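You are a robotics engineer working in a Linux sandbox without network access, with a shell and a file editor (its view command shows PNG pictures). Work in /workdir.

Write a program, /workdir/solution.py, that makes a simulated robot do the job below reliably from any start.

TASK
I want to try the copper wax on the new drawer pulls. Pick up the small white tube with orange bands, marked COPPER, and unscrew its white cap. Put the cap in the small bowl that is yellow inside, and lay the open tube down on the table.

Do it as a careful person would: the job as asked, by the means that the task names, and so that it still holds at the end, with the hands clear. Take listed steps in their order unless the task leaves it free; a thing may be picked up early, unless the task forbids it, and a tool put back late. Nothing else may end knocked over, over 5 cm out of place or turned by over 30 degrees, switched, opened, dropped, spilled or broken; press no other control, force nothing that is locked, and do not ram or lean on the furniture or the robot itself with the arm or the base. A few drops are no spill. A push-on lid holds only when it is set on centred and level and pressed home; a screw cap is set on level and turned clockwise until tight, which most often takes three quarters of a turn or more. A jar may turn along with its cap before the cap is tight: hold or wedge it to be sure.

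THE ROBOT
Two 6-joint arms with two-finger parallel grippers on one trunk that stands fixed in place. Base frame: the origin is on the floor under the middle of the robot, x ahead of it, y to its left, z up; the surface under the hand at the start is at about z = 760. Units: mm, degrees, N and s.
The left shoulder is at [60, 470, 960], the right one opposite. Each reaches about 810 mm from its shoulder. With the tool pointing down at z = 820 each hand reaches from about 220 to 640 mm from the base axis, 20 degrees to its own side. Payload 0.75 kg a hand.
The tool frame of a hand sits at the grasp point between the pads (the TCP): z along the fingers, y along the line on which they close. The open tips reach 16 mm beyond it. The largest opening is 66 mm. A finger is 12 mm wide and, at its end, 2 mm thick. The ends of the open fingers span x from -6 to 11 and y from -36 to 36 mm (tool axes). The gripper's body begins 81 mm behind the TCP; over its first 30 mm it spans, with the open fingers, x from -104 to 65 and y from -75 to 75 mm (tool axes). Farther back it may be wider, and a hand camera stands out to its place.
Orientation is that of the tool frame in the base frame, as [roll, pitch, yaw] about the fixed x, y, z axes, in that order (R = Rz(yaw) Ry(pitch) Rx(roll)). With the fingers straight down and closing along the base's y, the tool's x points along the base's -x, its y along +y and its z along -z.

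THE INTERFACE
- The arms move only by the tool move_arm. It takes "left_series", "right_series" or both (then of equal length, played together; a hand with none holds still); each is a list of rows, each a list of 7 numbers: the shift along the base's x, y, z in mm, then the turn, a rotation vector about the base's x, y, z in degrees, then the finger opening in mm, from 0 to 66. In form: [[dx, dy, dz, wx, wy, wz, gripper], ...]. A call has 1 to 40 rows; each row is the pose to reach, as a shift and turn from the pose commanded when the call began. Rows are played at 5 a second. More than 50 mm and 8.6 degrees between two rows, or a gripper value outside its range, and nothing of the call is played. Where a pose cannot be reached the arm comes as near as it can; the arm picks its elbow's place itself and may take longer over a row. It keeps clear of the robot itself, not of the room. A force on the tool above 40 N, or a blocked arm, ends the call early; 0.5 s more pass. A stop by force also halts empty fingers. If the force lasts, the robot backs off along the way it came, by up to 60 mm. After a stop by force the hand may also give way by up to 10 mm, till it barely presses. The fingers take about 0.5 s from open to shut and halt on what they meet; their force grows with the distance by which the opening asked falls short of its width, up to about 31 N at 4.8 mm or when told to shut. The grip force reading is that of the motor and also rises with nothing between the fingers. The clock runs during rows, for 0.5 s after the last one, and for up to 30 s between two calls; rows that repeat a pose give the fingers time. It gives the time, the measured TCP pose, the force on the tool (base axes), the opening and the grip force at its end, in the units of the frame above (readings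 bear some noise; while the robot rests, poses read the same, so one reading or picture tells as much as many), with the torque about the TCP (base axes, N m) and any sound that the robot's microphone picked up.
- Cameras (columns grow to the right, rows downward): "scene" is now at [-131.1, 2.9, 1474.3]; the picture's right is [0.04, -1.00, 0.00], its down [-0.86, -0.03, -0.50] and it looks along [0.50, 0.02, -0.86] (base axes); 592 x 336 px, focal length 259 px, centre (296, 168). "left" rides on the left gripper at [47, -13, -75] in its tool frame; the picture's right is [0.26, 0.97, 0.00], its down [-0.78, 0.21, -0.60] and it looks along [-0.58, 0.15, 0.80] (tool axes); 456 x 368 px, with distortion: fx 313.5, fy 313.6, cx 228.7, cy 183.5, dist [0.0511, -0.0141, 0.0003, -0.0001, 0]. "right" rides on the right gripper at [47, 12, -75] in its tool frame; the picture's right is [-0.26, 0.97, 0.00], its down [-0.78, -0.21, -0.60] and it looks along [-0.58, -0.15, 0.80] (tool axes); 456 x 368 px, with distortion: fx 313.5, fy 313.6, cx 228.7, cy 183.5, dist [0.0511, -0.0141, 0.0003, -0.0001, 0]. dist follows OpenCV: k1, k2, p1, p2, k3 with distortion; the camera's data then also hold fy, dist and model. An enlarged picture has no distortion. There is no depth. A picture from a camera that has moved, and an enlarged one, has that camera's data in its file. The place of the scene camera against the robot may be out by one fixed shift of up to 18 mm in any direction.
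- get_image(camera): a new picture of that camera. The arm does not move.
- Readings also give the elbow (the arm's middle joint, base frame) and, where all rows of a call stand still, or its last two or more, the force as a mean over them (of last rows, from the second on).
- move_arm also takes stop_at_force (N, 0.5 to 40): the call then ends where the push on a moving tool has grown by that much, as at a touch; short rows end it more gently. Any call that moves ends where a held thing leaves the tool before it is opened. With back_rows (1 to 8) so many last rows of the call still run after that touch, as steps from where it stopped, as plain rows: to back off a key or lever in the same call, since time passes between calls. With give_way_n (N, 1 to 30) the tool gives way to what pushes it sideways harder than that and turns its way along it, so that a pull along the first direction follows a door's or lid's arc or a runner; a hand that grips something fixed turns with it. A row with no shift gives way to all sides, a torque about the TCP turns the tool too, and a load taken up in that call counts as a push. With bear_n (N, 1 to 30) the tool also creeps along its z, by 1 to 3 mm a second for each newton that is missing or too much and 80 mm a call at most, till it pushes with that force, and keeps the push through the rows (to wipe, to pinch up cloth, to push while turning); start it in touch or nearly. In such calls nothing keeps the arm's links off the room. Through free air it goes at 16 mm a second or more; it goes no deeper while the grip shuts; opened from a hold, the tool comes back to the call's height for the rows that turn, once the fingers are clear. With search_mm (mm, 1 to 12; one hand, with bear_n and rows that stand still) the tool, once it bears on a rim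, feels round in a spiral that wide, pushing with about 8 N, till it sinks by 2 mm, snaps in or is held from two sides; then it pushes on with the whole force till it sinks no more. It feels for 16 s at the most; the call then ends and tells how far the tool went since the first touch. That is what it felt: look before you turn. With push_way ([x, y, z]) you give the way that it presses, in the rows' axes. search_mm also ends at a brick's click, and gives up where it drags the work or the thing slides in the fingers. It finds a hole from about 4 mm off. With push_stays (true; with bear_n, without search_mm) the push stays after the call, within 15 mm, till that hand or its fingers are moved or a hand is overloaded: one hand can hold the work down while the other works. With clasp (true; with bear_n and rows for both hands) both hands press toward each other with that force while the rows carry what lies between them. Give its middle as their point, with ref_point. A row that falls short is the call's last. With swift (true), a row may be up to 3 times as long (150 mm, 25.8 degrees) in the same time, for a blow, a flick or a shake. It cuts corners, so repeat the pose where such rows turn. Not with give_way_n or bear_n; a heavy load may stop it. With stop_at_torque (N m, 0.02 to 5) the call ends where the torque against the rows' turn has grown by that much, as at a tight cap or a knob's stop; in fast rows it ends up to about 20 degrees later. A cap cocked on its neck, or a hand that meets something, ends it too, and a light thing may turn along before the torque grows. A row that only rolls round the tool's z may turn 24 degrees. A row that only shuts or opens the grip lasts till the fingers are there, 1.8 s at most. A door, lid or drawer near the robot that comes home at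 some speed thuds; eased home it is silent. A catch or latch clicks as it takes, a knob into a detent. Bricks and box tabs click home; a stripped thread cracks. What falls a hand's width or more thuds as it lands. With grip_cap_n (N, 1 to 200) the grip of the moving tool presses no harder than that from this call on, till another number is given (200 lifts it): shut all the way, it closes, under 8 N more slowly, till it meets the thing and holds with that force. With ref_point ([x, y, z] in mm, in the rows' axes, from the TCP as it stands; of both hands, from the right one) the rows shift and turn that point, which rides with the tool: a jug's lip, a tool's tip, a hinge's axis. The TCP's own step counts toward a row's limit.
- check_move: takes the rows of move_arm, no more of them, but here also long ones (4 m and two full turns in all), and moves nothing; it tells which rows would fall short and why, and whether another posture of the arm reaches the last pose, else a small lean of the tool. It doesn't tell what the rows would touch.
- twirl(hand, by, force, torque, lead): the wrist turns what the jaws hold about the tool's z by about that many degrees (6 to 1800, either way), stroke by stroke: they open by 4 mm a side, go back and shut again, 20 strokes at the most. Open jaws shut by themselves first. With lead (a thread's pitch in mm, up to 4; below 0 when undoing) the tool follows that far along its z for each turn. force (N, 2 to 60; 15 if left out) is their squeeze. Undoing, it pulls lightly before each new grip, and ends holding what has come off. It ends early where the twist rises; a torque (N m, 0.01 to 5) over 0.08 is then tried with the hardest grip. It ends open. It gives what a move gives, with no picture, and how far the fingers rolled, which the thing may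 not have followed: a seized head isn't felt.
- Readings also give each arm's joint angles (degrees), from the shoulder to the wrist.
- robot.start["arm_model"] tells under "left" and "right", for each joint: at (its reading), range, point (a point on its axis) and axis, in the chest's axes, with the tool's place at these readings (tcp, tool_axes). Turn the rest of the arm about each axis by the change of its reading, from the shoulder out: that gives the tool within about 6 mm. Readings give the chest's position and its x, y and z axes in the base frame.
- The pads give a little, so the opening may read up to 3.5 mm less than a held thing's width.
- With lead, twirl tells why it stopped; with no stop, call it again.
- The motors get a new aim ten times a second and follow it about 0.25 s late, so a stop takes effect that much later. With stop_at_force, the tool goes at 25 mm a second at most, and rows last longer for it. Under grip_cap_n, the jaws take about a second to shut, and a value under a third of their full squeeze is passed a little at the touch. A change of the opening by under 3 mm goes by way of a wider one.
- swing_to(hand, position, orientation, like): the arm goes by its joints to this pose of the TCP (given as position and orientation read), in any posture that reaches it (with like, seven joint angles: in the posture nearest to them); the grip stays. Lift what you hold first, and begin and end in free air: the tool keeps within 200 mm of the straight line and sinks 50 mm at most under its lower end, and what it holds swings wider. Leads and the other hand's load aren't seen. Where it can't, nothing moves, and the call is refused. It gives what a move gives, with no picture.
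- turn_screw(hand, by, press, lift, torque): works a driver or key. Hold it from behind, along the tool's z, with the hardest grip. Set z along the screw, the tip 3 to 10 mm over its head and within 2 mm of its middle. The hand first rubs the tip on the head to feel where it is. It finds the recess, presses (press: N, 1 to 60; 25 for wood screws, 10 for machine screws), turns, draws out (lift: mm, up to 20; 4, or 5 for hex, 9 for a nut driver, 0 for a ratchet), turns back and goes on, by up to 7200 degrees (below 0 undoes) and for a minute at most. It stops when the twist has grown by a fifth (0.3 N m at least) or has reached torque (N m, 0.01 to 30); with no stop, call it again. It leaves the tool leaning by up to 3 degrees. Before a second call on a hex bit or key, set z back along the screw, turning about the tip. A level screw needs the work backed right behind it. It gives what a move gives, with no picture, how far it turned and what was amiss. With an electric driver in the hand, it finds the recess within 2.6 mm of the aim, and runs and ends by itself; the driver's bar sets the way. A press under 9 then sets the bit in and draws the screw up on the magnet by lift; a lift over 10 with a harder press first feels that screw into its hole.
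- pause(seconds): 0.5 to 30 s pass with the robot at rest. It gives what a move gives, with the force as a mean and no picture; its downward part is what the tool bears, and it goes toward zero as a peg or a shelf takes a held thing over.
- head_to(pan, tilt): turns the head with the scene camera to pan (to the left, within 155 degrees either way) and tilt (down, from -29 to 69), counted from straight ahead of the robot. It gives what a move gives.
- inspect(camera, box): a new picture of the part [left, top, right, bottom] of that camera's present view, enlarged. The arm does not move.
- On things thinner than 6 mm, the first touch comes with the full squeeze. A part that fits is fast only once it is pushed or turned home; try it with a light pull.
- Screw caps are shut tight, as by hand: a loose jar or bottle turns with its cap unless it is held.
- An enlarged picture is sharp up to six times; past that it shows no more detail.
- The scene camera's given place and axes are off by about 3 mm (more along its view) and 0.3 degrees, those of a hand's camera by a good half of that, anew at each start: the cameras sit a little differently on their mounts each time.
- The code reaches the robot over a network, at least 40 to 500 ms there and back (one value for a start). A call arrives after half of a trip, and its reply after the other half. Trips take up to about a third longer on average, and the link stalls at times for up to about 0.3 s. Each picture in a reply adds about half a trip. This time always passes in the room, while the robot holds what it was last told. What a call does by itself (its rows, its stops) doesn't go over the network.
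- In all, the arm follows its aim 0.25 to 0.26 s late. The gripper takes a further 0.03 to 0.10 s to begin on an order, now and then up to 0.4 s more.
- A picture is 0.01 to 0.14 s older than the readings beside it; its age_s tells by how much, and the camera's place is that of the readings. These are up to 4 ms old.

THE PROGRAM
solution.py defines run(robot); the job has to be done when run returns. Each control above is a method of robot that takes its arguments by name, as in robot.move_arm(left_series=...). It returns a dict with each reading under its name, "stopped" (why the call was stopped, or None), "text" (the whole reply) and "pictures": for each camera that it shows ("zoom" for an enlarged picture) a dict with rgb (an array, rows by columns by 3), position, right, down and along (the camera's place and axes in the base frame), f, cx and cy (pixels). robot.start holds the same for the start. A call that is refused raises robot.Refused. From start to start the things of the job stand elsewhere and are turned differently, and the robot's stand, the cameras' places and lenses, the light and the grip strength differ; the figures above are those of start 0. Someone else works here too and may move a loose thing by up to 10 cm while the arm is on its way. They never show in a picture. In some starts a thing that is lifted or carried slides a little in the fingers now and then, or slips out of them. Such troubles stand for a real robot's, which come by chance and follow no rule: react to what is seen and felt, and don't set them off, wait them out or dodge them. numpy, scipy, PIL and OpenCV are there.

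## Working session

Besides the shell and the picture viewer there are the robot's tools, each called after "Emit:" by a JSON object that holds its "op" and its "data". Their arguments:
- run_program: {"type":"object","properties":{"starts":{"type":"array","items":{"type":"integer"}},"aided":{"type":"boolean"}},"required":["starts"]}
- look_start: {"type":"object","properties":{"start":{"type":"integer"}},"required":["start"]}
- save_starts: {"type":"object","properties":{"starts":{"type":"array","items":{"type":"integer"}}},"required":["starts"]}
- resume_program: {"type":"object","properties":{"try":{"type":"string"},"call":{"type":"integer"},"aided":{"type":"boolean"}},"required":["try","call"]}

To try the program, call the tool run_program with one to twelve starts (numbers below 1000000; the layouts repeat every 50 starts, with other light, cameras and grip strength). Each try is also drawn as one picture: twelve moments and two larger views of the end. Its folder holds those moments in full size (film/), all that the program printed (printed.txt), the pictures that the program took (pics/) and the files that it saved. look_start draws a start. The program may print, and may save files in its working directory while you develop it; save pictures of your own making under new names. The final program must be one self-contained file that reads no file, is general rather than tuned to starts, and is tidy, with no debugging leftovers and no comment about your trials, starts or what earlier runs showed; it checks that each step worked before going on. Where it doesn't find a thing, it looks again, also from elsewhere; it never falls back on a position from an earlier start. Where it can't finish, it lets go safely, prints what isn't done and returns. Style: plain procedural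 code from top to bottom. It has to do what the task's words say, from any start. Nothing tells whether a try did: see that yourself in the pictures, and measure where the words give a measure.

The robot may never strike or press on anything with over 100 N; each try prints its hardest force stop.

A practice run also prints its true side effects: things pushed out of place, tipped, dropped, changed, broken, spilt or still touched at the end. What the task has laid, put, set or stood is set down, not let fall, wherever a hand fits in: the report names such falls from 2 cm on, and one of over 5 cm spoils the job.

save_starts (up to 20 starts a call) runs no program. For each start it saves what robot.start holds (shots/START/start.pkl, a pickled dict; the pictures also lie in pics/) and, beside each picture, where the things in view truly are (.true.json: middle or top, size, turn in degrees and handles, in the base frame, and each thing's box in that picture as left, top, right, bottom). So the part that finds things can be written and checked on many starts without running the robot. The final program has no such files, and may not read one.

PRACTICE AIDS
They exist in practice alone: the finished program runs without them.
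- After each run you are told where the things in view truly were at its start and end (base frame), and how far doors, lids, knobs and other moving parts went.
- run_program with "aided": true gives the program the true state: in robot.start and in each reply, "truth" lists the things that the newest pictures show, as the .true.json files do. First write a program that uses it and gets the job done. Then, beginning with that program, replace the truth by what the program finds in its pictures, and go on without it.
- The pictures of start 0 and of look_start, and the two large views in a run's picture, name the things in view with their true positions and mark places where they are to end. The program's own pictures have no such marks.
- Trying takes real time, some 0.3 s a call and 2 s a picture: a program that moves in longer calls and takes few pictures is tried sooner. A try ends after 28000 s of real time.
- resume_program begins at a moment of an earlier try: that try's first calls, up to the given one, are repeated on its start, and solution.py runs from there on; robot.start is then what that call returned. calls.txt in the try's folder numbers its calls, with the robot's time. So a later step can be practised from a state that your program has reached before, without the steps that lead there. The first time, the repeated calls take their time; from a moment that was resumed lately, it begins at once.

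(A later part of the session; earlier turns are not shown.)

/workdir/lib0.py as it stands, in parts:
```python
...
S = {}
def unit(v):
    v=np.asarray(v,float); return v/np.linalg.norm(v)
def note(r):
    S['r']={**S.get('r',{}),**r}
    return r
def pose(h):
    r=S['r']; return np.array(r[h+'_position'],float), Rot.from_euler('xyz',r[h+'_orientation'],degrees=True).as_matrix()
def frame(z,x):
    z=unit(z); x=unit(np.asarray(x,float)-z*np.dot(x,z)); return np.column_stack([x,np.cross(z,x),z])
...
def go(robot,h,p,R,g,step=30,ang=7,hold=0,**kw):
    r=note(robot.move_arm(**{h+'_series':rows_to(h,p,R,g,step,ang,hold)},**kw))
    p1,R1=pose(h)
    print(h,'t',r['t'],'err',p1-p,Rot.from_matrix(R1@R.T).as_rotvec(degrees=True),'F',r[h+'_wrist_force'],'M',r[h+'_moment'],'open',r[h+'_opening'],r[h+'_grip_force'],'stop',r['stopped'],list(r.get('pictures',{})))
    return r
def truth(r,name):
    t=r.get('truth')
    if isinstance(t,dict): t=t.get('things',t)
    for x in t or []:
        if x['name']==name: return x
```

```bash
cd /workdir/runs/005_start0; ls -R . | head -40; grep -E "^right t|times|left_pos" printed.txt | cut -c1-250; head -60 printed.txt | cut -c1-220| tail -n +2; cat calls.txt | cut -c1-200
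```

```text
.:
calls.txt
film
film.png
pics
printed.txt
solution.py

./film:
00_0s.png
01_0s.png
02_0s.png
03_5s.png
04_5s.png
05_5s.png
06_5s.png
07_5s.png
08_5s.png
09_9s.png
10_9s.png
11_9s.png

./pics:
000_left.json
000_left.png
000_right.json
000_right.png
000_scene.json
000_scene.png
001_zoom.json
001_zoom.png
004_right.json
004_right.png
008_right.json
008_right.png
011_right.json
011_right.png
012_zoom.json
012_zoom.png
013_zoom.json
8.40 times; it has an f, cx and cy of its own {'position': array([-131.1,    2.9, 1474.3]), 'right': array([ 0.04, -1.  ,  0.  ]), 'down': array([-0.86, -0.03, -0.5 ]), 'along': array([ 0.5 ,  0.02, -0.86]), 'f': 2175.0, 'cx': 262.4, 'cy': 571.2, 'ag
right t 3.6 err [-44.4 -51.4  49.5] [ -0.77   1.23 -44.58] F [-7.3, -8.1, 0.8] M [0.32, -0.16, 0.01] open 65.9 0.0 stop None []
left_position: [409.8, 261.1, 972.6]
right t 4.4 err [-43.8 -51.2  38.7] [ -1.5    1.56 -42.99] F [5.2, 6.5, 2.0] M [-0.34, 0.12, -0.03] open 65.9 0.1 stop None []
right t 5.3 err [-42.1 -50.   85.9] [ -1.12   1.39 -40.98] F [-5.4, -6.3, -0.5] M [0.17, -0.03, -0.01] open 65.9 0.2 stop None []
left_position: [409.8, 261.0, 972.7]
right t 6.1 err [-41.5 -49.5  87.3] [ -0.95   1.24 -40.08] F [-7.0, -8.9, -0.8] M [0.18, -0.01, 0.01] open 65.9 0.0 stop None []
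right t 7.0 err [-38.6 -46.3 119.5] [ -0.43   1.04 -36.58] F [-6.0, -6.6, 0.7] M [0.26, -0.21, -0.05] open 65.9 0.0 stop None []
left_position: [409.8, 261.0, 972.7]
right t 8.1 err [-37.  -42.9 110.4] [  0.08   1.09 -33.08] F [0.3, -0.1, 4.6] M [-0.24, 0.25, 0.01] open 65.9 0.0 stop None []
2.01 times; it has an f, cx and cy of its own {'position': array([424.7, -64.9, 995.5]), 'right': array([-1.  ,  0.03,  0.02]), 'down': array([0.04, 0.8 , 0.6 ]), 'along': array([ 0.01,  0.6 , -0.8 ]), 'f': 631.4, 'cx': 229.3, 'cy': 248.8, 'age_s': 0
8.40 times; it has an f, cx and cy of its own {'position': array([-131.1,    2.9, 1474.3]), 'right': array([ 0.04, -1.  ,  0.  ]), 'down': array([-0.86, -0.03, -0.5 ]), 'along': array([ 0.5 ,  0.02, -0.86]), 'f': 2175.0,
right t 3.6 err [-44.4 -51.4  49.5] [ -0.77   1.23 -44.58] F [-7.3, -8.1, 0.8] M [0.32, -0.16, 0.01] open 65.9 0.0 stop None []
t: 3.6
left_position: [409.8, 261.1, 972.6]
left_orientation: [179.5, -0.6, 179.9]
left_wrist_force: [-0.2, 0.7, -1.0]
left_moment: [-0.22, -0.09, -0.02]
left_opening: 66.0
left_grip_force: 0.0
left_joint angles: [30.9, 11.5, 0.0, 91.9, 0.0, 77.4, 30.7]
left_elbow: [162.2, 407.2, 1244.9]
right_position: [417.6, -24.4, 949.5]
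right_orientation: [178.6, -0.2, -88.5]
right_wrist_force: [-7.3, -8.1, 0.8]
right_moment: [0.32, -0.16, 0.01]
right_opening: 65.9
right_grip_force: 0.0
right_joint angles: [50.9, 58.9, 0.0, 14.6, 0.9, 107.6, -40.4]
right_elbow: [241.5, -247.8, 1063.3]
right hand out of reach, approached as far as the arm can: row 14 (row 14: the arm is stretched; short by 7.0 mm and 3.0 degrees)
right joints allow a turn about the tool's z of: [210.0, -130.0]
chest position: [-0.2, -0.1, 959.8]
chest axes: [[1.0, 0.0, 0.0], [0.0, 1.0, 0.0], [0.0, 0.0, 1.0]]
head pan, tilt: [2.2, 59.8]
right t 4.4 err [-43.8 -51.2  38.7] [ -1.5    1.56 -42.99] F [5.2, 6.5, 2.0] M [-0.34, 0.12, -0.03] open 65.9 0.1 stop None []
taken
[{'name': 'copper wax tube', 'centre': [462.0, 27.0, 767.0], 'size': [28.0, 19.0, 78.0], 'yaw': -135.0, 'tilt': 83, 'foot_top_z': [751.0, 783.0]}, {'name': 'small bowl', 'centre': [466.0, 227.0, 783.0], 'size': [120.0, 1
right t 5.3 err [-42.1 -50.   85.9] [ -1.12   1.39 -40.98] F [-5.4, -6.3, -0.5] M [0.17, -0.03, -0.01] open 65.9 0.2 stop None []
t: 5.3
left_position: [409.8, 261.0, 972.7]
left_orientation: [179.5, -0.6, 179.9]
left_wrist_force: [-0.5, 0.0, -0.1]
left_moment: [-0.13, -0.08, 0.0]
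left_opening: 66.0
left_grip_force: 0.0
left_joint angles: [30.9, 11.6, 0.0, 91.8, 0.0, 77.4, 30.7]
left_elbow: [162.2, 407.2, 1244.9]
right_position: [419.9, -23.0, 935.9]
right_orientation: [178.3, -0.4, -84.9]
right_wrist_force: [-5.4, -6.3, -0.5]
right_moment: [0.17, -0.03, -0.01]
right_opening: 65.9
right_grip_force: 0.2
right_joint angles: [50.9, 59.4, 0.0, 16.3, 0.9, 105.8, -44.0]
right_elbow: [241.2, -246.8, 1065.1]
right hand out of reach, approached as far as the arm can: row 1 (row 1: the arm is stretched; short by 10.0 mm and 4.0 degrees)
right joints allow a turn about the tool's z of: [220.0, -130.0]
chest position: [-0.2, -0.1, 959.8]
chest axes: [[1.0, 0.0, 0.0], [0.0, 1.0, 0.0], [0.0, 0.0, 1.0]]
head pan, tilt: [2.2, 59.8]
right t 6.1 err [-41.5 -49.5  87.3] [ -0.95   1.24 -40.08] F [-7.0, -8.9, -0.8] M [0.18, -0.01, 0.01] open 65.9 0.0 stop None []
taken
[{'name': 'copper wax tube', 'centre': [462.0, 27.0, 767.0], 'size': [28.0, 19.0, 78.0], 'yaw': -135.0, 'tilt': 83, 'foot_top_z': [751.0, 783.0]}, {'name': 'small bowl', 'centre': [466.0, 227.0, 783.0], 'size': [120.0, 1
right t 7.0 err [-38.6 -46.3 119.5] [ -0.43   1.04 -36.58] F [-6.0, -6.6, 0.7] M [0.26, -0.21, -0.05] open 65.9 0.0 stop None []
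t: 7.0
left_position: [409.8, 261.0, 972.7]
left_orientation: [179.5, -0.6, 179.9]
left_wrist_force: [-0.2, 0.8, 0.3]
left_moment: [-0.15, -0.08, -0.01]
1 0.1 s inspect
2 3.6 s move_arm
3 4.4 s move_arm
4 4.5 s get_image
5 5.3 s move_arm
6 6.1 s move_arm
7 6.2 s get_image
8 7.0 s move_arm
9 8.1 s move_arm
10 8.1 s get_image
11 8.3 s inspect
12 8.4 s inspect
```

View /workdir/runs/005_start0/pics/001_zoom.png

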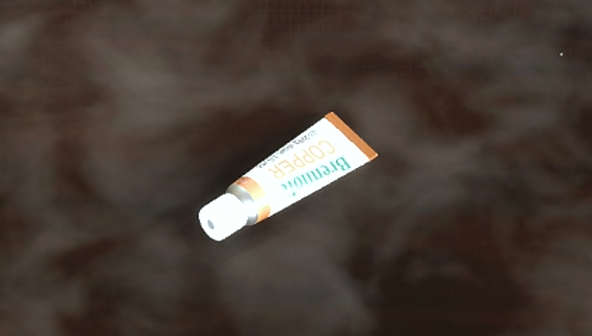

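View /workdir/runs/005_start0/pics/012_zoom.png

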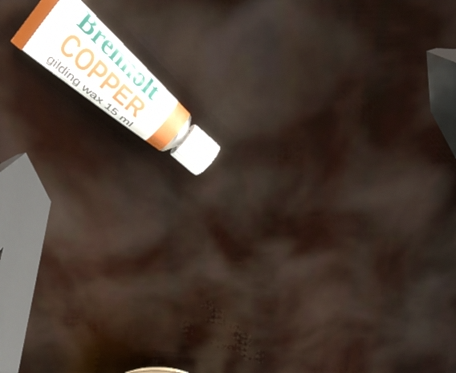

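View /workdir/runs/005_start0/film.png

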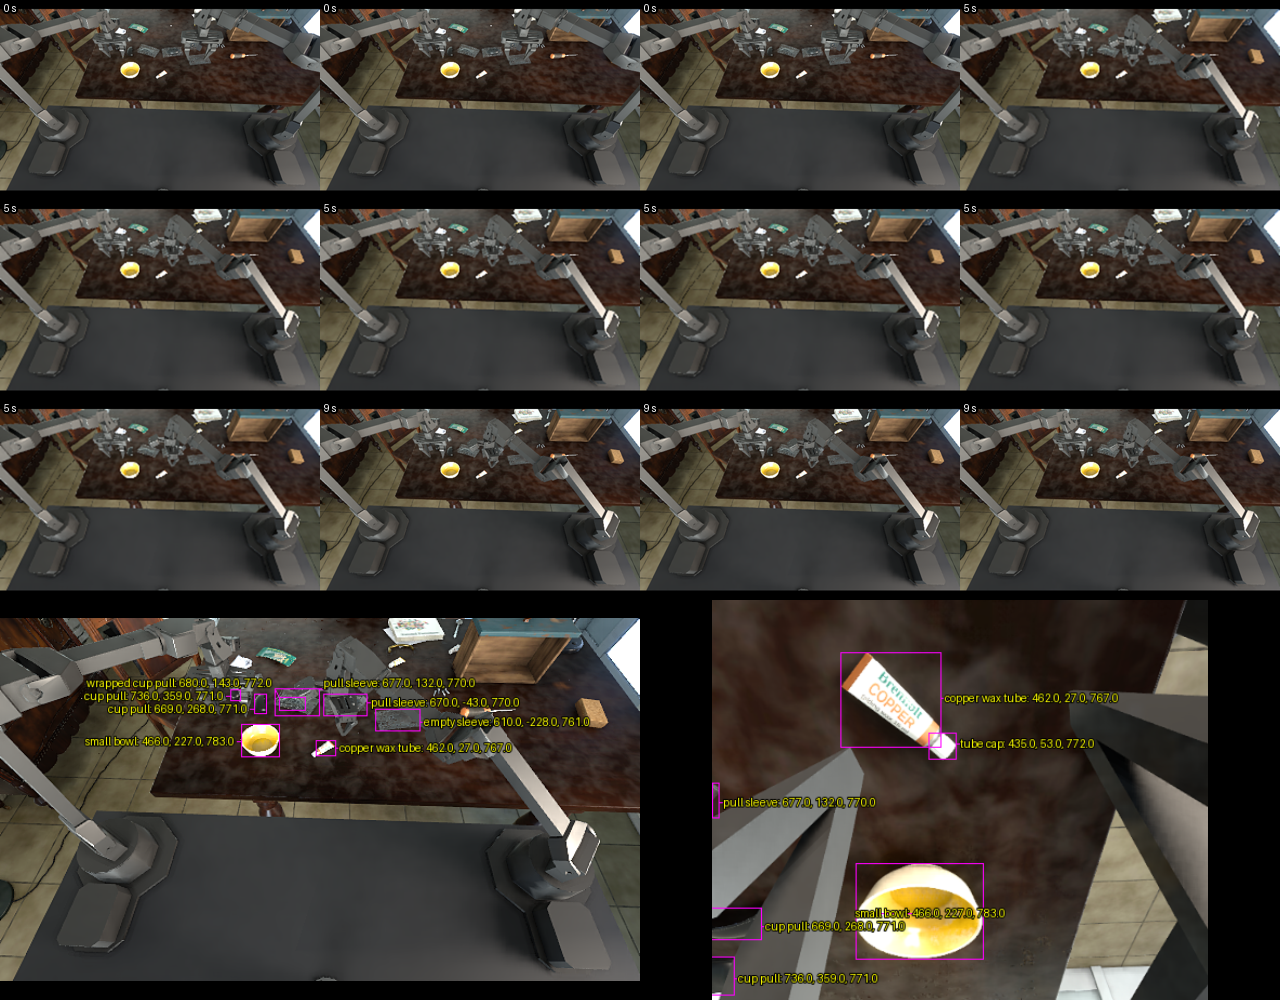

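```bash
cd /workdir; cat >> lib0.py <<'E'
LOG=[]
def snap(robot,cam,box=None,tag=''):
    r=robot.inspect(camera=cam,box=[int(b) for b in box]) if box is not None else robot.get_image(camera=cam)
    p=r['pictures']['zoom' if box is not None else cam]
    LOG.append(dict(tag=tag,cam=cam,pic=p,read={k:v for k,v in S['r'].items() if k not in('pictures','text','truth')},truth=r.get('truth')))
    pickle.dump(LOG,open('log.pkl','wb'))
    return p
def proj(p,X):
    d=np.asarray(X,float)-p['position']; z=d@p['along']
    return np.stack([p['cx']+p['f']*(d@p['right'])/z,p['cy']+p['f']*(d@p['down'])/z],-1)
E
cat > exp.py <<'E'
def run(robot):
    note(robot.start)
    tube=np.array(truth(robot.start,'copper wax tube')['centre']); cap=np.array(truth(robot.start,'tube cap')['centre'])
    sc=robot.start['pictures']['scene']
    u,v=proj(sc,tube); snap(robot,'scene',[u-49,v-28,u+49,v+28],'tube')
    a=unit((cap-tube)*[1,1,0]); dn=np.array([0,0,-1.])
    p,R=pose('left'); go(robot,'left',[300,330,1000],R,66)
    u,v=proj(sc,[900,-230,770]); snap(robot,'scene',[u-49,max(0,v-28),u+49,max(0,v-28)+56],'other')
    R=frame(dn*np.cos(.2)+a*np.sin(.2),a)
    for z,g in ((870,66),(820,44),(800,44)):
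        for k in range(3):
            r=go(robot,'right',[tube[0],tube[1],z],R,g)
        print(r['right_joint angles'])
        snap(robot,'right',[0,0,456,368],'z%d'%z)
        snap(robot,'right',[114,20,342,204],'z%d'%z)
    r=go(robot,'right',[tube[0],tube[1],850],R,44)
    for g in (0,20):
        r=go(robot,'right',[tube[0]-60,tube[1]-60,850],R,g,hold=3)
        snap(robot,'right',[114,60,342,244],'g%d'%g)
    for az in (90,180):
        R2=Rot.from_euler('z',az-135,degrees=True).as_matrix()@R
        r=go(robot,'right',[tube[0],tube[1],820],R2,66); r=go(robot,'right',[tube[0],tube[1],820],R2,66)
        snap(robot,'right',[114,20,342,204],'az%d'%az)
    snap(robot,'scene',[200,60,400,180],'hand')
E
cat lib0.py exp.py > solution.py
```

```text
(no output)
```

Emit:
{"op": "run_program", "data": {"starts": [36], "aided": true}}

```text
start 36: the program ran to its end; ended at 37 s after 30 calls; force stops 0; side effects: none; picture: runs/006_start36/film.png
truly, at the start (base frame, mm): copper wax tube middle [412.0, -73.0, 767.0], turned -135.0 degrees; small bowl middle [401.0, 146.0, 783.0], turned -87.0 degrees; tube cap middle [385.0, -47.0, 772.0], turned -135.0 degrees; empty sleeve middle [560.0, -328.0, 761.0]; wrapped cup pull middle [622.0, -154.0, 772.0], turned 100.0 degrees; pull sleeve middle [620.0, -143.0, 770.0]; cup pull middle [619.0, 168.0, 771.0], turned 10.0 degrees; wrapped cup pull middle [630.0, 43.0, 772.0], turned -110.0 degrees; pull sleeve middle [627.0, 32.0, 770.0]; pull sleeve middle [733.0, -300.0, 770.0]; wrapped cup pull middle [744.0, -296.0, 772.0], turned -165.0 degrees
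truly, at the end (base frame, mm): copper wax tube middle [412.0, -73.0, 767.0], turned -135.0 degrees; small bowl middle [401.0, 146.0, 783.0], turned -87.0 degrees; tube cap middle [385.0, -47.0, 772.0], turned -135.0 degrees; pull sleeve middle [620.0, -143.0, 770.0]; wrapped cup pull middle [622.0, -154.0, 772.0], turned 100.0 degrees; pull sleeve middle [627.0, 32.0, 770.0]; wrapped cup pull middle [630.0, 43.0, 772.0], turned -110.0 degrees; empty sleeve middle [560.0, -328.0, 761.0]; cup pull middle [619.0, 168.0, 771.0], turned 10.0 degrees; pull sleeve middle [733.0, -300.0, 770.0]; wrapped cup pull middle [744.0, -296.0, 772.0], turned -165.0 degrees; cup pull middle [686.0, 259.0, 771.0], turned -168.0 degrees; machine screw middle [758.0, 192.0, 764.0], turned -142.0 degrees; machine screw middle [752.0, 195.0, 764.0], turned 37.0 degrees; screw bag middle [758.0, 192.0, 764.0]
left t 3.0 err [ 0.4 -2.9  3.5] [-0.   0.6  0. ] F [10.7, -8.0, 3.9] M [0.14, 0.3, 0.0] open 65.8 0.1 stop None []
right t 6.2 err [-2.1 -5.8  0.2] [-1.37 -0.43  0.15] F [-12.4, -12.2, 1.2] M [-0.36, 0.22, 0.12] open 66.1 0.1 stop None []
right t 7.4 err [-0.4  1.6  0.3] [-0.11 -0.11 -0.18] F [-13.9, -13.0, 0.8] M [-0.25, 0.11, 0.09] open 66.1 0.0 stop None []
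right t 8.5 err [0.5 2.5 0.1] [ 0.31 -0.1  -0.14] F [-2.1, -0.6, 2.6] M [-0.36, 0.22, 0.07] open 66.1 0.0 stop None []
[44.3, 41.2, 0.0, 64.4, 12.0, 74.8, 85.0]
right t 11.2 err [0.9 0.8 4.1] [ 0.31 -0.1   0.06] F [1.3, 3.0, 5.3] M [-0.29, 0.19, 0.09] open 44.0 0.1 stop None []
right t 12.4 err [-0.9 -1.  -2.9] [-0.11  0.31  0.08] F [-12.4, -10.2, 1.2] M [0.28, -0.24, -0.13] open 44.0 0.1 stop None []
right t 13.5 err [-1.  -1.2 -3.3] [-0.18  0.37  0.1 ] F [-9.1, -8.8, 0.3] M [0.17, -0.08, -0.11] open 44.0 0.0 stop None []
[44.1, 45.0, 0.0, 68.0, 12.5, 68.3, 83.1]
right t 16.1 err [2.7 1.6 6.3] [ 0.24 -0.46 -0.38] F [3.1, 1.4, 4.3] M [-0.19, 0.33, 0.08] open 44.0 0.0 stop None []
right t 17.2 err [ 0.1 -1.2 -1.8] [ 0.17 -0.25  0.06] F [3.2, 2.7, 4.5] M [-0.29, 0.24, 0.14] open 44.0 0.0 stop None []
right t 18.3 err [-1.1 -0.9 -2.3] [-0.11  0.31  0.08] F [-13.3, -14.4, 2.9] M [0.17, -0.4, -0.03] open 44.0 0.0 stop None []
[44.1, 46.7, 0.0, 68.8, 12.8, 65.8, 82.5]
right t 21.1 err [ -3.5  -2.9 -21.8] [-1.45  1.74  0.08] F [0.1, -1.1, -6.5] M [0.29, -0.21, -0.07] open 44.0 0.0 stop None []
right t 23.2 err [2.3 3.8 9.4] [ 0.18 -0.53  0.32] F [12.0, 13.4, -3.1] M [-0.31, 0.2, 0.13] open 0.0 25.3 stop None []
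right t 25.6 err [-0.9 -0.3  1.1] [ 0.24 -0.31 -0.26] F [10.8, 10.6, -3.1] M [-0.3, 0.25, 0.1] open 20.0 0.0 stop None []
right t 28.8 err [ 1.4 -0.5 11.2] [-0.63 -1.49  0.03] F [-11.4, -12.2, 0.5] M [0.14, 0.02, -0.04] open 66.0 0.1 stop None []
right t 29.9 err [-0.8  0.2  0.8] [-0.26  0.09  0.04] F [-10.4, -9.1, 2.2] M [-0.28, 0.16, 0.04] open 66.0 0.2 stop None []
right t 34.1 err [ 1.7  0.4 -0.8] [ 0.17  1.84 -0.82] F [-17.1, -16.5, 0.9] M [0.3, -0.19, -0.11] open 66.0 0.0 stop None []
right t 35.3 err [ -1.8  -1.2 -12.5] [-0.9   1.02  0.21] F [14.4, 14.2, -2.3] M [-0.19, 0.36, 0.0] open 66.0 0.0 stop None []
```

```bash
cd /workdir; ls runs/006_start36; cat > mont.py <<'E'
import pickle,sys,cv2,numpy as np
def mont(ims,cols,fn,w=456,h=372):
    out=[]
    for im,t in ims:
        s=min(w/im.shape[1],h/im.shape[0]); im=cv2.resize(im,None,fx=s,fy=s,interpolation=cv2.INTER_AREA) if abs(s-1)>.02 else im
        c=np.zeros((h,w,3),np.uint8); im=im[:h,:w]; c[:im.shape[0],:im.shape[1]]=im
        cv2.putText(c,t,(4,h-6),0,.45,(0,255,0),1); out.append(c)
    while len(out)%cols: out.append(out[0]*0)
    cv2.imwrite(fn,np.vstack([np.hstack(out[i:i+cols]) for i in range(0,len(out),cols)])[...,::-1])
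if __name__=='__main__':
    L=pickle.load(open(sys.argv[1]+'/log.pkl','rb'))
    idx=eval(sys.argv[2]) if len(sys.argv)>2 else range(len(L))
    mont([(L[i]['pic']['rgb'],f"{i} {L[i]['cam']} {L[i]['tag']}") for i in idx],int(sys.argv[3]) if len(sys.argv)>3 else 4,'pics/m.png')
E
python3 mont.py runs/006_start36 "[0,1,2,4,5,6,7,8,9,10,11,12]"
```

```text
calls.txt
film
film.png
log.pkl
pics
printed.txt
solution.py
```

View /workdir/pics/m.png

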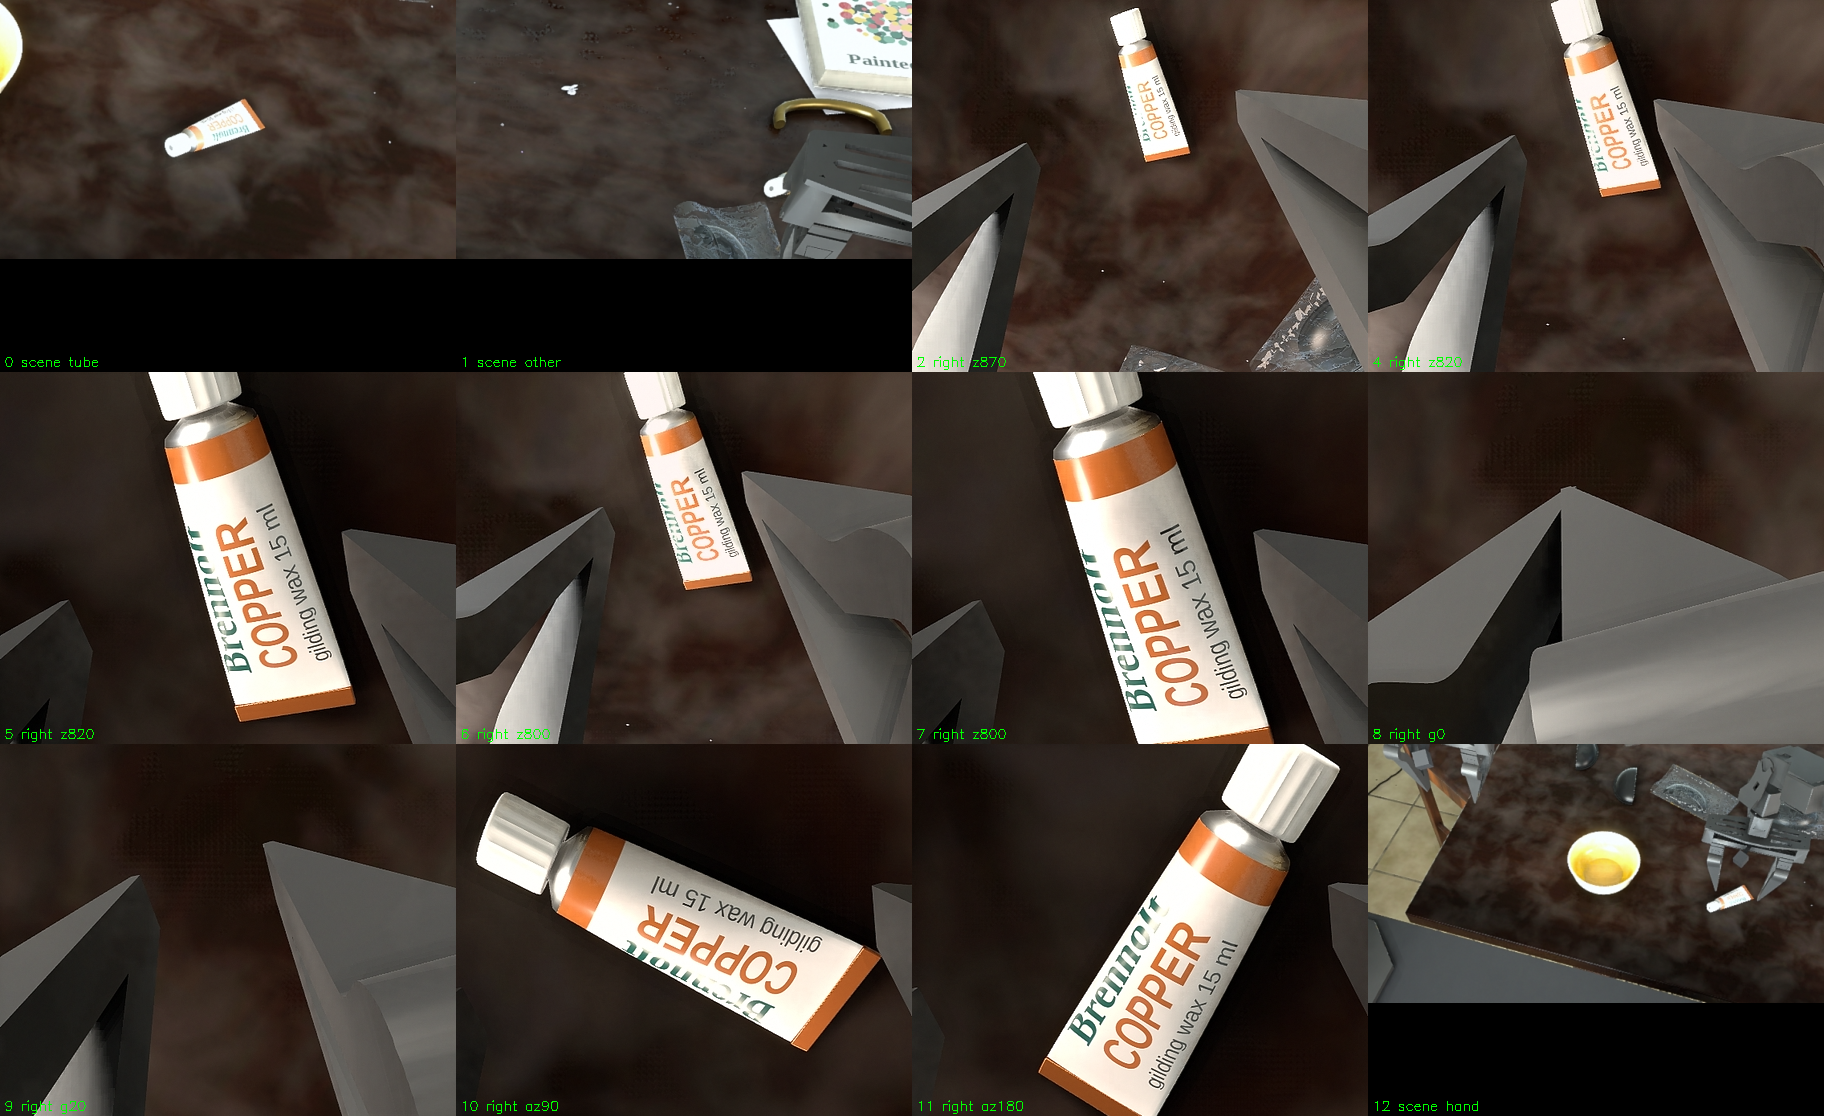

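```bash
cd /workdir; cat > kin.py <<'E'
SIDE={'left':1.,'right':-1.}
SH={'left':np.array([60,470,960.]),'right':np.array([60,-470,960.])}
UP,FORE,HAND,OFF=305.94,300.,200.,11.31
def rz(a): return Rot.from_euler('z',a,degrees=True).as_matrix()
def ry(a): return Rot.from_euler('y',a,degrees=True).as_matrix()
def rx(a): return Rot.from_euler('x',a,degrees=True).as_matrix()
TOOL=np.array([[0,0,1.],[0,1,0],[-1,0,0]])
def fk(h,q):
    s=-SIDE[h]; B=rz(s*q[0]); A=B@ry(q[1]+q[2]-90)
    w=SH[h]+B@ry(q[1]+OFF)@[0,0,UP]+A@[FORE,0,0]
    R=A@rx(s*q[3])@ry(q[4])@rx(s*q[5])@TOOL
    return w+HAND*R[:,2],R
def ik(h,p,R):
    s=-SIDE[h]; w=p-HAND*R[:,2]-SH[h]; d=np.linalg.norm(w)
    q0=np.degrees(np.arctan2(w[1],w[0]))
    el=np.degrees(np.arccos(np.clip((d*d-UP*UP-FORE*FORE)/(2*UP*FORE),-1,1)))
    q1=np.degrees(np.arctan2(np.hypot(w[0],w[1]),w[2])-np.arctan2(FORE*np.sin(np.radians(el)),UP+FORE*np.cos(np.radians(el))))-OFF
    q2=el+OFF
    a,b,c=Rot.from_matrix((rz(q0)@ry(q1+q2-90)).T@R@TOOL.T).as_euler('XYX',degrees=True)
    return np.array([s*q0,q1,q2,s*a,b,s*c]),d
E
cat > t1.py <<'E'
exec(open('lib0.py').read()); exec(open('kin.py').read())
L=pickle.load(open('runs/006_start36/log.pkl','rb'))
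for e in L[::2]:
    for h in ('left','right'):
        r=e['read']; S['r']=r; p,R=pose(h); q=np.delete(r[h+'_joint angles'],2)
        p1,R1=fk(h,q); print(h,q,p1-p,Rot.from_matrix(R1@R.T).as_rotvec(degrees=True),ik(h,p,R)[0]-q)
    pic=e['pic']
    if e['cam']=='right': print('   cam',R.T@(pic['position']-p),R.T@pic['along'],pic['f'],pic['cx'],pic['cy'],pic['rgb'].shape)
E
python3 t1.py
```

```text
left [52.4 19.3 72.   0.  89.4 52.4] [ 0.46 -0.31 -0.08] [-0.05  0.03  0.  ] [ 0.04 -0.1   0.13 -0.05 -0.02  0.04]
right [32.6  8.4 89.4 -0.1 82.9 32.5] [ 0.45 -0.18 -0.78] [-0.06  0.04  0.01] [ 0.04 -0.12  0.    0.03  0.05  0.05]
left [ 30.6 -13.3 115.4   0.   79.1  30.5] [ 0.04 -0.48 -0.09] [ 0.01  0.03 -0.09] [-0.07 -0.08  0.06 -0.01 -0.01  0.02]
right [44.3 41.2 64.4 12.  74.8 85. ] [-0.18  0.38 -0.51] [-0.03 -0.02  0.13] [-0.05 -0.09  0.07  0.03  0.    0.07]
   cam [ 46.77  12.25 -76.19] [-0.58 -0.15  0.8 ] 320.5 228.5 185.8 (373, 456, 3)
left [ 30.5 -13.3 115.4   0.   79.1  30.5] [ 0.38 -0.36 -0.19] [0.01 0.13 0.01] [ 0.02 -0.18  0.14 -0.06 -0.08  0.03]
right [44.1 45.  68.  12.5 68.3 83.1] [ 0.1   0.45 -0.11] [0.03 0.01 0.09] [-0.02 -0.09  0.16 -0.02 -0.06  0.07]
   cam [ 46.9   12.58 -76.11] [-0.58 -0.15  0.8 ] 320.5 228.5 185.8 (373, 456, 3)
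left [ 30.5 -13.4 115.4   0.   79.   30.5] [ 0.62 -0.6   0.09] [ 0.01 -0.04  0.  ] [-0.06 -0.14  0.15  0.03  0.02 -0.07]
right [44.1 46.7 68.8 12.8 65.8 82.5] [-0.09  0.14 -0.63] [0.04 0.07 0.07] [ 0.01 -0.1   0.05 -0.08  0.    0.12]
   cam [ 46.99  12.5  -76.17] [-0.58 -0.15  0.8 ] 320.5 228.5 185.8 (373, 456, 3)
left [ 30.5 -13.5 115.5   0.   79.   30.5] [ 0.06 -0.13 -0.23] [ 0.01  0.06 -0.1 ] [-0.   -0.07  0.02 -0.02 -0.01  0.1 ]
right [44.2 26.4 92.9 12.9 61.3 81.4] [ 0.16  0.18 -0.31] [0.05 0.07 0.08] [ 0.03 -0.09  0.08 -0.09 -0.03  0.15]
   cam [ 46.94  12.66 -76.13] [-0.58 -0.15  0.8 ] 631.4 229.3 248.8 (373, 456, 3)
left [ 30.5 -13.6 115.5   0.   79.   30.5] [-0.01 -0.19 -0.04] [-0.04  0.08 -0.1 ] [ 0.02 -0.05  0.04 -0.08 -0.03  0.13]
right [ 45.5  39.3  78.1   9.8  55.2 129.3] [ 0.1   0.17 -0.92] [-0.02  0.    0.01] [-0.01 -0.13  0.05  0.01  0.06  0.  ]
   cam [ 46.85  12.37 -75.66] [-0.58 -0.16  0.8 ] 631.2 229.3 328.1 (373, 456, 3)
left [ 30.5 -13.6 115.5   0.   79.   30.5] [-0.11 -0.29 -0.34] [ 0.06  0.08 -0.1 ] [-0.07 -0.09  0.02  0.01 -0.02  0.02]
right [45.5 52.8 54.9  8.2 82.  42.4] [-0.3   0.56 -0.33] [0.06 0.04 0.06] [-0.04 -0.07  0.06 -0.07  0.02  0.04]
```

```bash
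cd /workdir; cat >> kin.py <<'E'
CMD={}
def cmd_init():
    for h in SIDE:
        p,R=pose(h); CMD[h]=(p,frame([0,0,-1],[-1,0,0]))
def send(robot,h,p,R,g,step=30,ang=7,hold=0,n=None,**kw):
    p0,R0=CMD[h]
    d=np.asarray(p,float)-p0; w=Rot.from_matrix(R@R0.T).as_rotvec(degrees=True)
    n=n or int(max(1,np.ceil(np.linalg.norm(d)/step),np.ceil(np.linalg.norm(w)/ang)))
    rows=[[*map(float,d*k/n),*map(float,w*k/n),float(g)] for k in range(1,n+1)]
    r=note(robot.move_arm(**{h+'_series':rows+[rows[-1]]*hold},**kw))
    CMD[h]=(np.asarray(p,float),R)
    return r
E
cat > exp.py <<'E'
def run(robot):
    note(robot.start); cmd_init(); rng=np.random.default_rng(0); D=[]
    dn=np.array([0,0,-1.]); a=unit([-1,1,0])
    ax=unit([np.cos(np.radians(123))*np.cos(.96),np.sin(np.radians(123))*np.cos(.96),np.sin(.96)])
    send(robot,'left',[300,330,1000],CMD['left'][1],66)
    sets=[('right',[440,-60,840],frame(dn+.2*a,a)),('right',[400,-100,930],frame(a+.47*dn,-dn)),('right',[300,-330,1000],frame(dn,[-1,0,0])),
      ('left',[420,200,900],frame(dn,[-1,0,0])),('left',[410,-50,900],frame(-ax,dn))]
    for h,p,R in sets:
        send(robot,h,p,R,66); q0=ik(h,np.array(p,float),R)[0]; print(h,q0)
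        for k in range(24):
            amp=[3,1,.3][k%3]
            q=(q0 if k%3==0 else q)+rng.uniform(-1,1,6)*amp
            r=send(robot,h,*fk(h,q),66,hold=0,step=[30,10][k%2])
            D.append((h,q,ik(h,*pose(h))[0],r[h+'_wrist_force'],r[h+'_moment'],'move',r['stopped']))
            if k%4==0:
                r=note(robot.pause(seconds=1))
                D.append((h,q,ik(h,*pose(h))[0],r[h+'_wrist_force'],r[h+'_moment'],'pause',r['stopped']))
    pickle.dump(D,open('id.pkl','wb'))
E
cat lib0.py kin.py exp.py > solution.py
```

```text
(no output)
```

Emit:
{"op": "run_program", "data": {"starts": [7,38]}}

```text
start 7: the program ran to its end; ended at 170 s after 156 calls; force stops 0; side effects: none; picture: runs/007_start7/film.png
truly, at the start (base frame, mm): copper wax tube middle [462.0, -23.0, 767.0], turned -135.0 degrees; small bowl middle [478.0, 282.0, 783.0], turned 119.0 degrees; tube cap middle [435.0, 3.0, 772.0], turned -135.0 degrees; empty sleeve middle [610.0, -278.0, 761.0]; pull sleeve middle [670.0, -93.0, 770.0]; wrapped cup pull middle [672.0, -104.0, 772.0], turned 100.0 degrees; wrapped cup pull middle [680.0, 93.0, 772.0], turned -110.0 degrees; pull sleeve middle [677.0, 82.0, 770.0]; cup pull middle [670.0, 218.0, 771.0], turned 10.0 degrees
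truly, at the end (base frame, mm): copper wax tube middle [462.0, -23.0, 767.0], turned -135.0 degrees; small bowl middle [478.0, 282.0, 783.0], turned 119.0 degrees; pull sleeve middle [670.0, -93.0, 770.0]; wrapped cup pull middle [672.0, -104.0, 772.0], turned 100.0 degrees; pull sleeve middle [677.0, 82.0, 770.0]; wrapped cup pull middle [680.0, 93.0, 772.0], turned -110.0 degrees; empty sleeve middle [610.0, -278.0, 761.0]; cup pull middle [670.0, 218.0, 771.0], turned 10.0 degrees
right [43.15 49.73 54.16 11.62 76.74 85.42]
right [27.34 43.99 69.4  59.93 94.76 61.36]
right [ 30.26 -14.1  116.73   0.    77.37  30.26]
left [36.87 22.92 89.2  -0.   67.88 36.87]
left [55.85 37.14 72.14  1.13 35.73 -1.87]

start 38: the program ran to its end; ended at 170 s after 156 calls; force stops 0; side effects: none; picture: runs/007_start38/film.png
truly, at the start (base frame, mm): copper wax tube middle [462.0, 27.0, 767.0], turned -135.0 degrees; small bowl middle [439.0, 345.0, 783.0], turned -63.0 degrees; tube cap middle [435.0, 53.0, 772.0], turned -135.0 degrees; empty sleeve middle [610.0, -228.0, 761.0]; pull sleeve middle [677.0, 132.0, 770.0]; wrapped cup pull middle [680.0, 143.0, 772.0], turned -110.0 degrees; pull sleeve middle [670.0, -43.0, 770.0]; wrapped cup pull middle [672.0, -54.0, 772.0], turned 100.0 degrees; cup pull middle [670.0, 268.0, 771.0], turned 10.0 degrees
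truly, at the end (base frame, mm): copper wax tube middle [462.0, 27.0, 767.0], turned -135.0 degrees; small bowl middle [439.0, 345.0, 783.0], turned -63.0 degrees; tube cap middle [435.0, 53.0, 772.0], turned -135.0 degrees; pull sleeve middle [670.0, -43.0, 770.0]; wrapped cup pull middle [672.0, -54.0, 772.0], turned 100.0 degrees; empty sleeve middle [610.0, -228.0, 761.0]; pull sleeve middle [677.0, 132.0, 770.0]; wrapped cup pull middle [680.0, 143.0, 772.0], turned -110.0 degrees; cup pull middle [670.0, 268.0, 771.0], turned 10.0 degrees; pull sleeve middle [782.0, -200.0, 770.0]; wrapped cup pull middle [793.0, -197.0, 772.0], turned -165.0 degrees
right [43.15 49.73 54.16 11.62 76.74 85.42]
right [27.34 43.99 69.4  59.93 94.76 61.36]
right [ 30.26 -14.1  116.73   0.    77.37  30.26]
left [36.87 22.92 89.2  -0.   67.88 36.87]
left [55.85 37.14 72.14  1.13 35.73 -1.87]
```

```bash
cd /workdir; python3 -c "import matplotlib" ; cat > t2.py <<'E'
exec(open('lib0.py').read()); exec(open('kin.py').read())
W=300;H=200
img=np.full((H*4,W*6,3),255,np.uint8)
for row,(run,hh) in enumerate([('007_start7','right'),('007_start7','left'),('007_start38','right'),('007_start38','left')]):
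    D=[d for d in pickle.load(open(f'runs/{run}/id.pkl','rb')) if d[0]==hh]
    for j in range(6):
        ox,oy=W*j+W//2,H*row+H//2
        cv2.line(img,(ox-140,oy),(ox+140,oy),(200,200,200));cv2.line(img,(ox,oy-95),(ox,oy+95),(200,200,200))
        for yy in(-1,1):cv2.line(img,(ox-140,oy+yy*50),(ox+140,oy+yy*50),(230,230,230))
        for i in range(1,len(D)):
            dq=D[i][2][j]-D[i-1][2][j]; e=D[i][1][j]-D[i][2][j]
            col=[(255,0,0),(0,160,0),(0,0,255)][i//30]
            cv2.circle(img,(int(ox+np.clip(dq,-2.8,2.8)*50),int(oy-e*50)),3 if D[i][5]=='pause' else 2,col,1 if D[i][5]=='pause' else -1)
        cv2.putText(img,f'{run[4:]} {hh} j{j}',(ox-140,oy-80),0,.45,(0,0,0))
cv2.imwrite('pics/m.png',img)
D=pickle.load(open(f'runs/007_start7/id.pkl','rb'))
for i in range(1,16): print(D[i][5],D[i][1]-D[i-1][1],D[i][2]-D[i-1][2],D[i][1]-D[i][2],D[i][3])
E
python3 t2.py
```

```text
pause [0. 0. 0. 0. 0. 0.] [-0.01 -0.06  0.04  0.   -0.08 -0.  ] [-0.01 -0.69 -0.57  0.47 -0.6  -0.32] [-3.4, -2.7, -1.7]
move [ 0.21  0.46  0.09  0.87  0.63 -0.99] [ 0.22  0.1  -0.22  0.59  0.45 -0.87] [-0.01 -0.34 -0.26  0.75 -0.42 -0.45] [-0.9, -0.5, -1.3]
move [ 0.21 -0.28  0.14 -0.19  0.22  0.02] [ 0.24 -0.07  0.11 -0.01  0.25  0.03] [-0.04 -0.55 -0.24  0.57 -0.45 -0.46] [-10.7, -11.3, -2.3]
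move [-2.45  0.74 -0.3  -0.03 -1.71 -0.62] [-2.09  0.14 -0.72 -0.15 -0.77 -0.37] [-0.4   0.04  0.18  0.69 -1.39 -0.71] [-21.6, -18.6, -0.1]
move [ 0.23 -0.23  0.99  0.96  0.37  0.3 ] [-0.03  0.08  0.7   1.01 -0.17 -0.04] [-0.14 -0.28  0.48  0.64 -0.85 -0.37] [10.5, 8.9, 2.6]
pause [0. 0. 0. 0. 0. 0.] [ 0.02  0.02  0.24 -0.01  0.03  0.08] [-0.16 -0.29  0.24  0.65 -0.88 -0.45] [10.0, 8.9, 4.5]
move [ 0.11 -0.07 -0.22  0.13  0.02 -0.11] [ 0.07 -0.01  0.01  0.   -0.01  0.07] [-0.12 -0.34  0.01  0.78 -0.86 -0.63] [-19.2, -17.2, -1.4]
move [ 0.77  3.1   4.66  0.31 -0.98 -2.14] [ 0.72  2.66  3.67  0.52 -0.77 -1.97] [-0.07  0.1   1.    0.57 -1.07 -0.8 ] [4.1, 4.2, 5.1]
move [ 0.19 -0.32 -0.22  0.78 -0.55  0.25] [ 0.16 -0.01  0.23  0.57 -0.52  0.05] [-0.04 -0.21  0.55  0.78 -1.1  -0.6 ] [-1.8, -1.7, 2.8]
move [-0.25  0.2   0.17 -0.16  0.23 -0.26] [ 0.04  0.05  0.42  0.01 -0.27 -0.05] [-0.32 -0.06  0.3   0.62 -0.6  -0.82] [8.2, 5.3, 3.6]
pause [0. 0. 0. 0. 0. 0.] [-0.   -0.04  0.15  0.   -0.11 -0.02] [-0.32 -0.02  0.14  0.61 -0.49 -0.79] [5.3, 5.2, 2.8]
move [-0.84 -4.31 -2.86  2.01 -1.73 -1.6 ] [-0.89 -2.21 -2.22  1.85 -1.46 -1.76] [-0.27 -2.13 -0.5   0.76 -0.76 -0.64] [4.0, 3.5, -7.3]
move [-0.19 -0.6  -0.82  0.16 -0.4   0.34] [-0.17 -0.87 -0.32  0.15 -0.57 -0.04] [-0.3  -1.86 -1.    0.77 -0.59 -0.25] [5.6, 4.7, -7.6]
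move [-0.18  0.27 -0.08 -0.24  0.08  0.26] [-0.19  0.03 -0.6   0.1   0.25  0.21] [-0.28 -1.62 -0.48  0.43 -0.76 -0.2 ] [-2.8, -1.3, -7.2]
move [ 1.    5.16  1.2  -2.15  2.66  5.06] [ 0.86  2.54  0.92 -2.36  2.29  5.23] [-0.15  1.   -0.2   0.65 -0.38 -0.37] [1.4, 1.7, 5.1]Traceback (most recent call last):
  File "<string>", line 1, in <module>
    import matplotlib
ModuleNotFoundError: No module named 'matplotlib'
```

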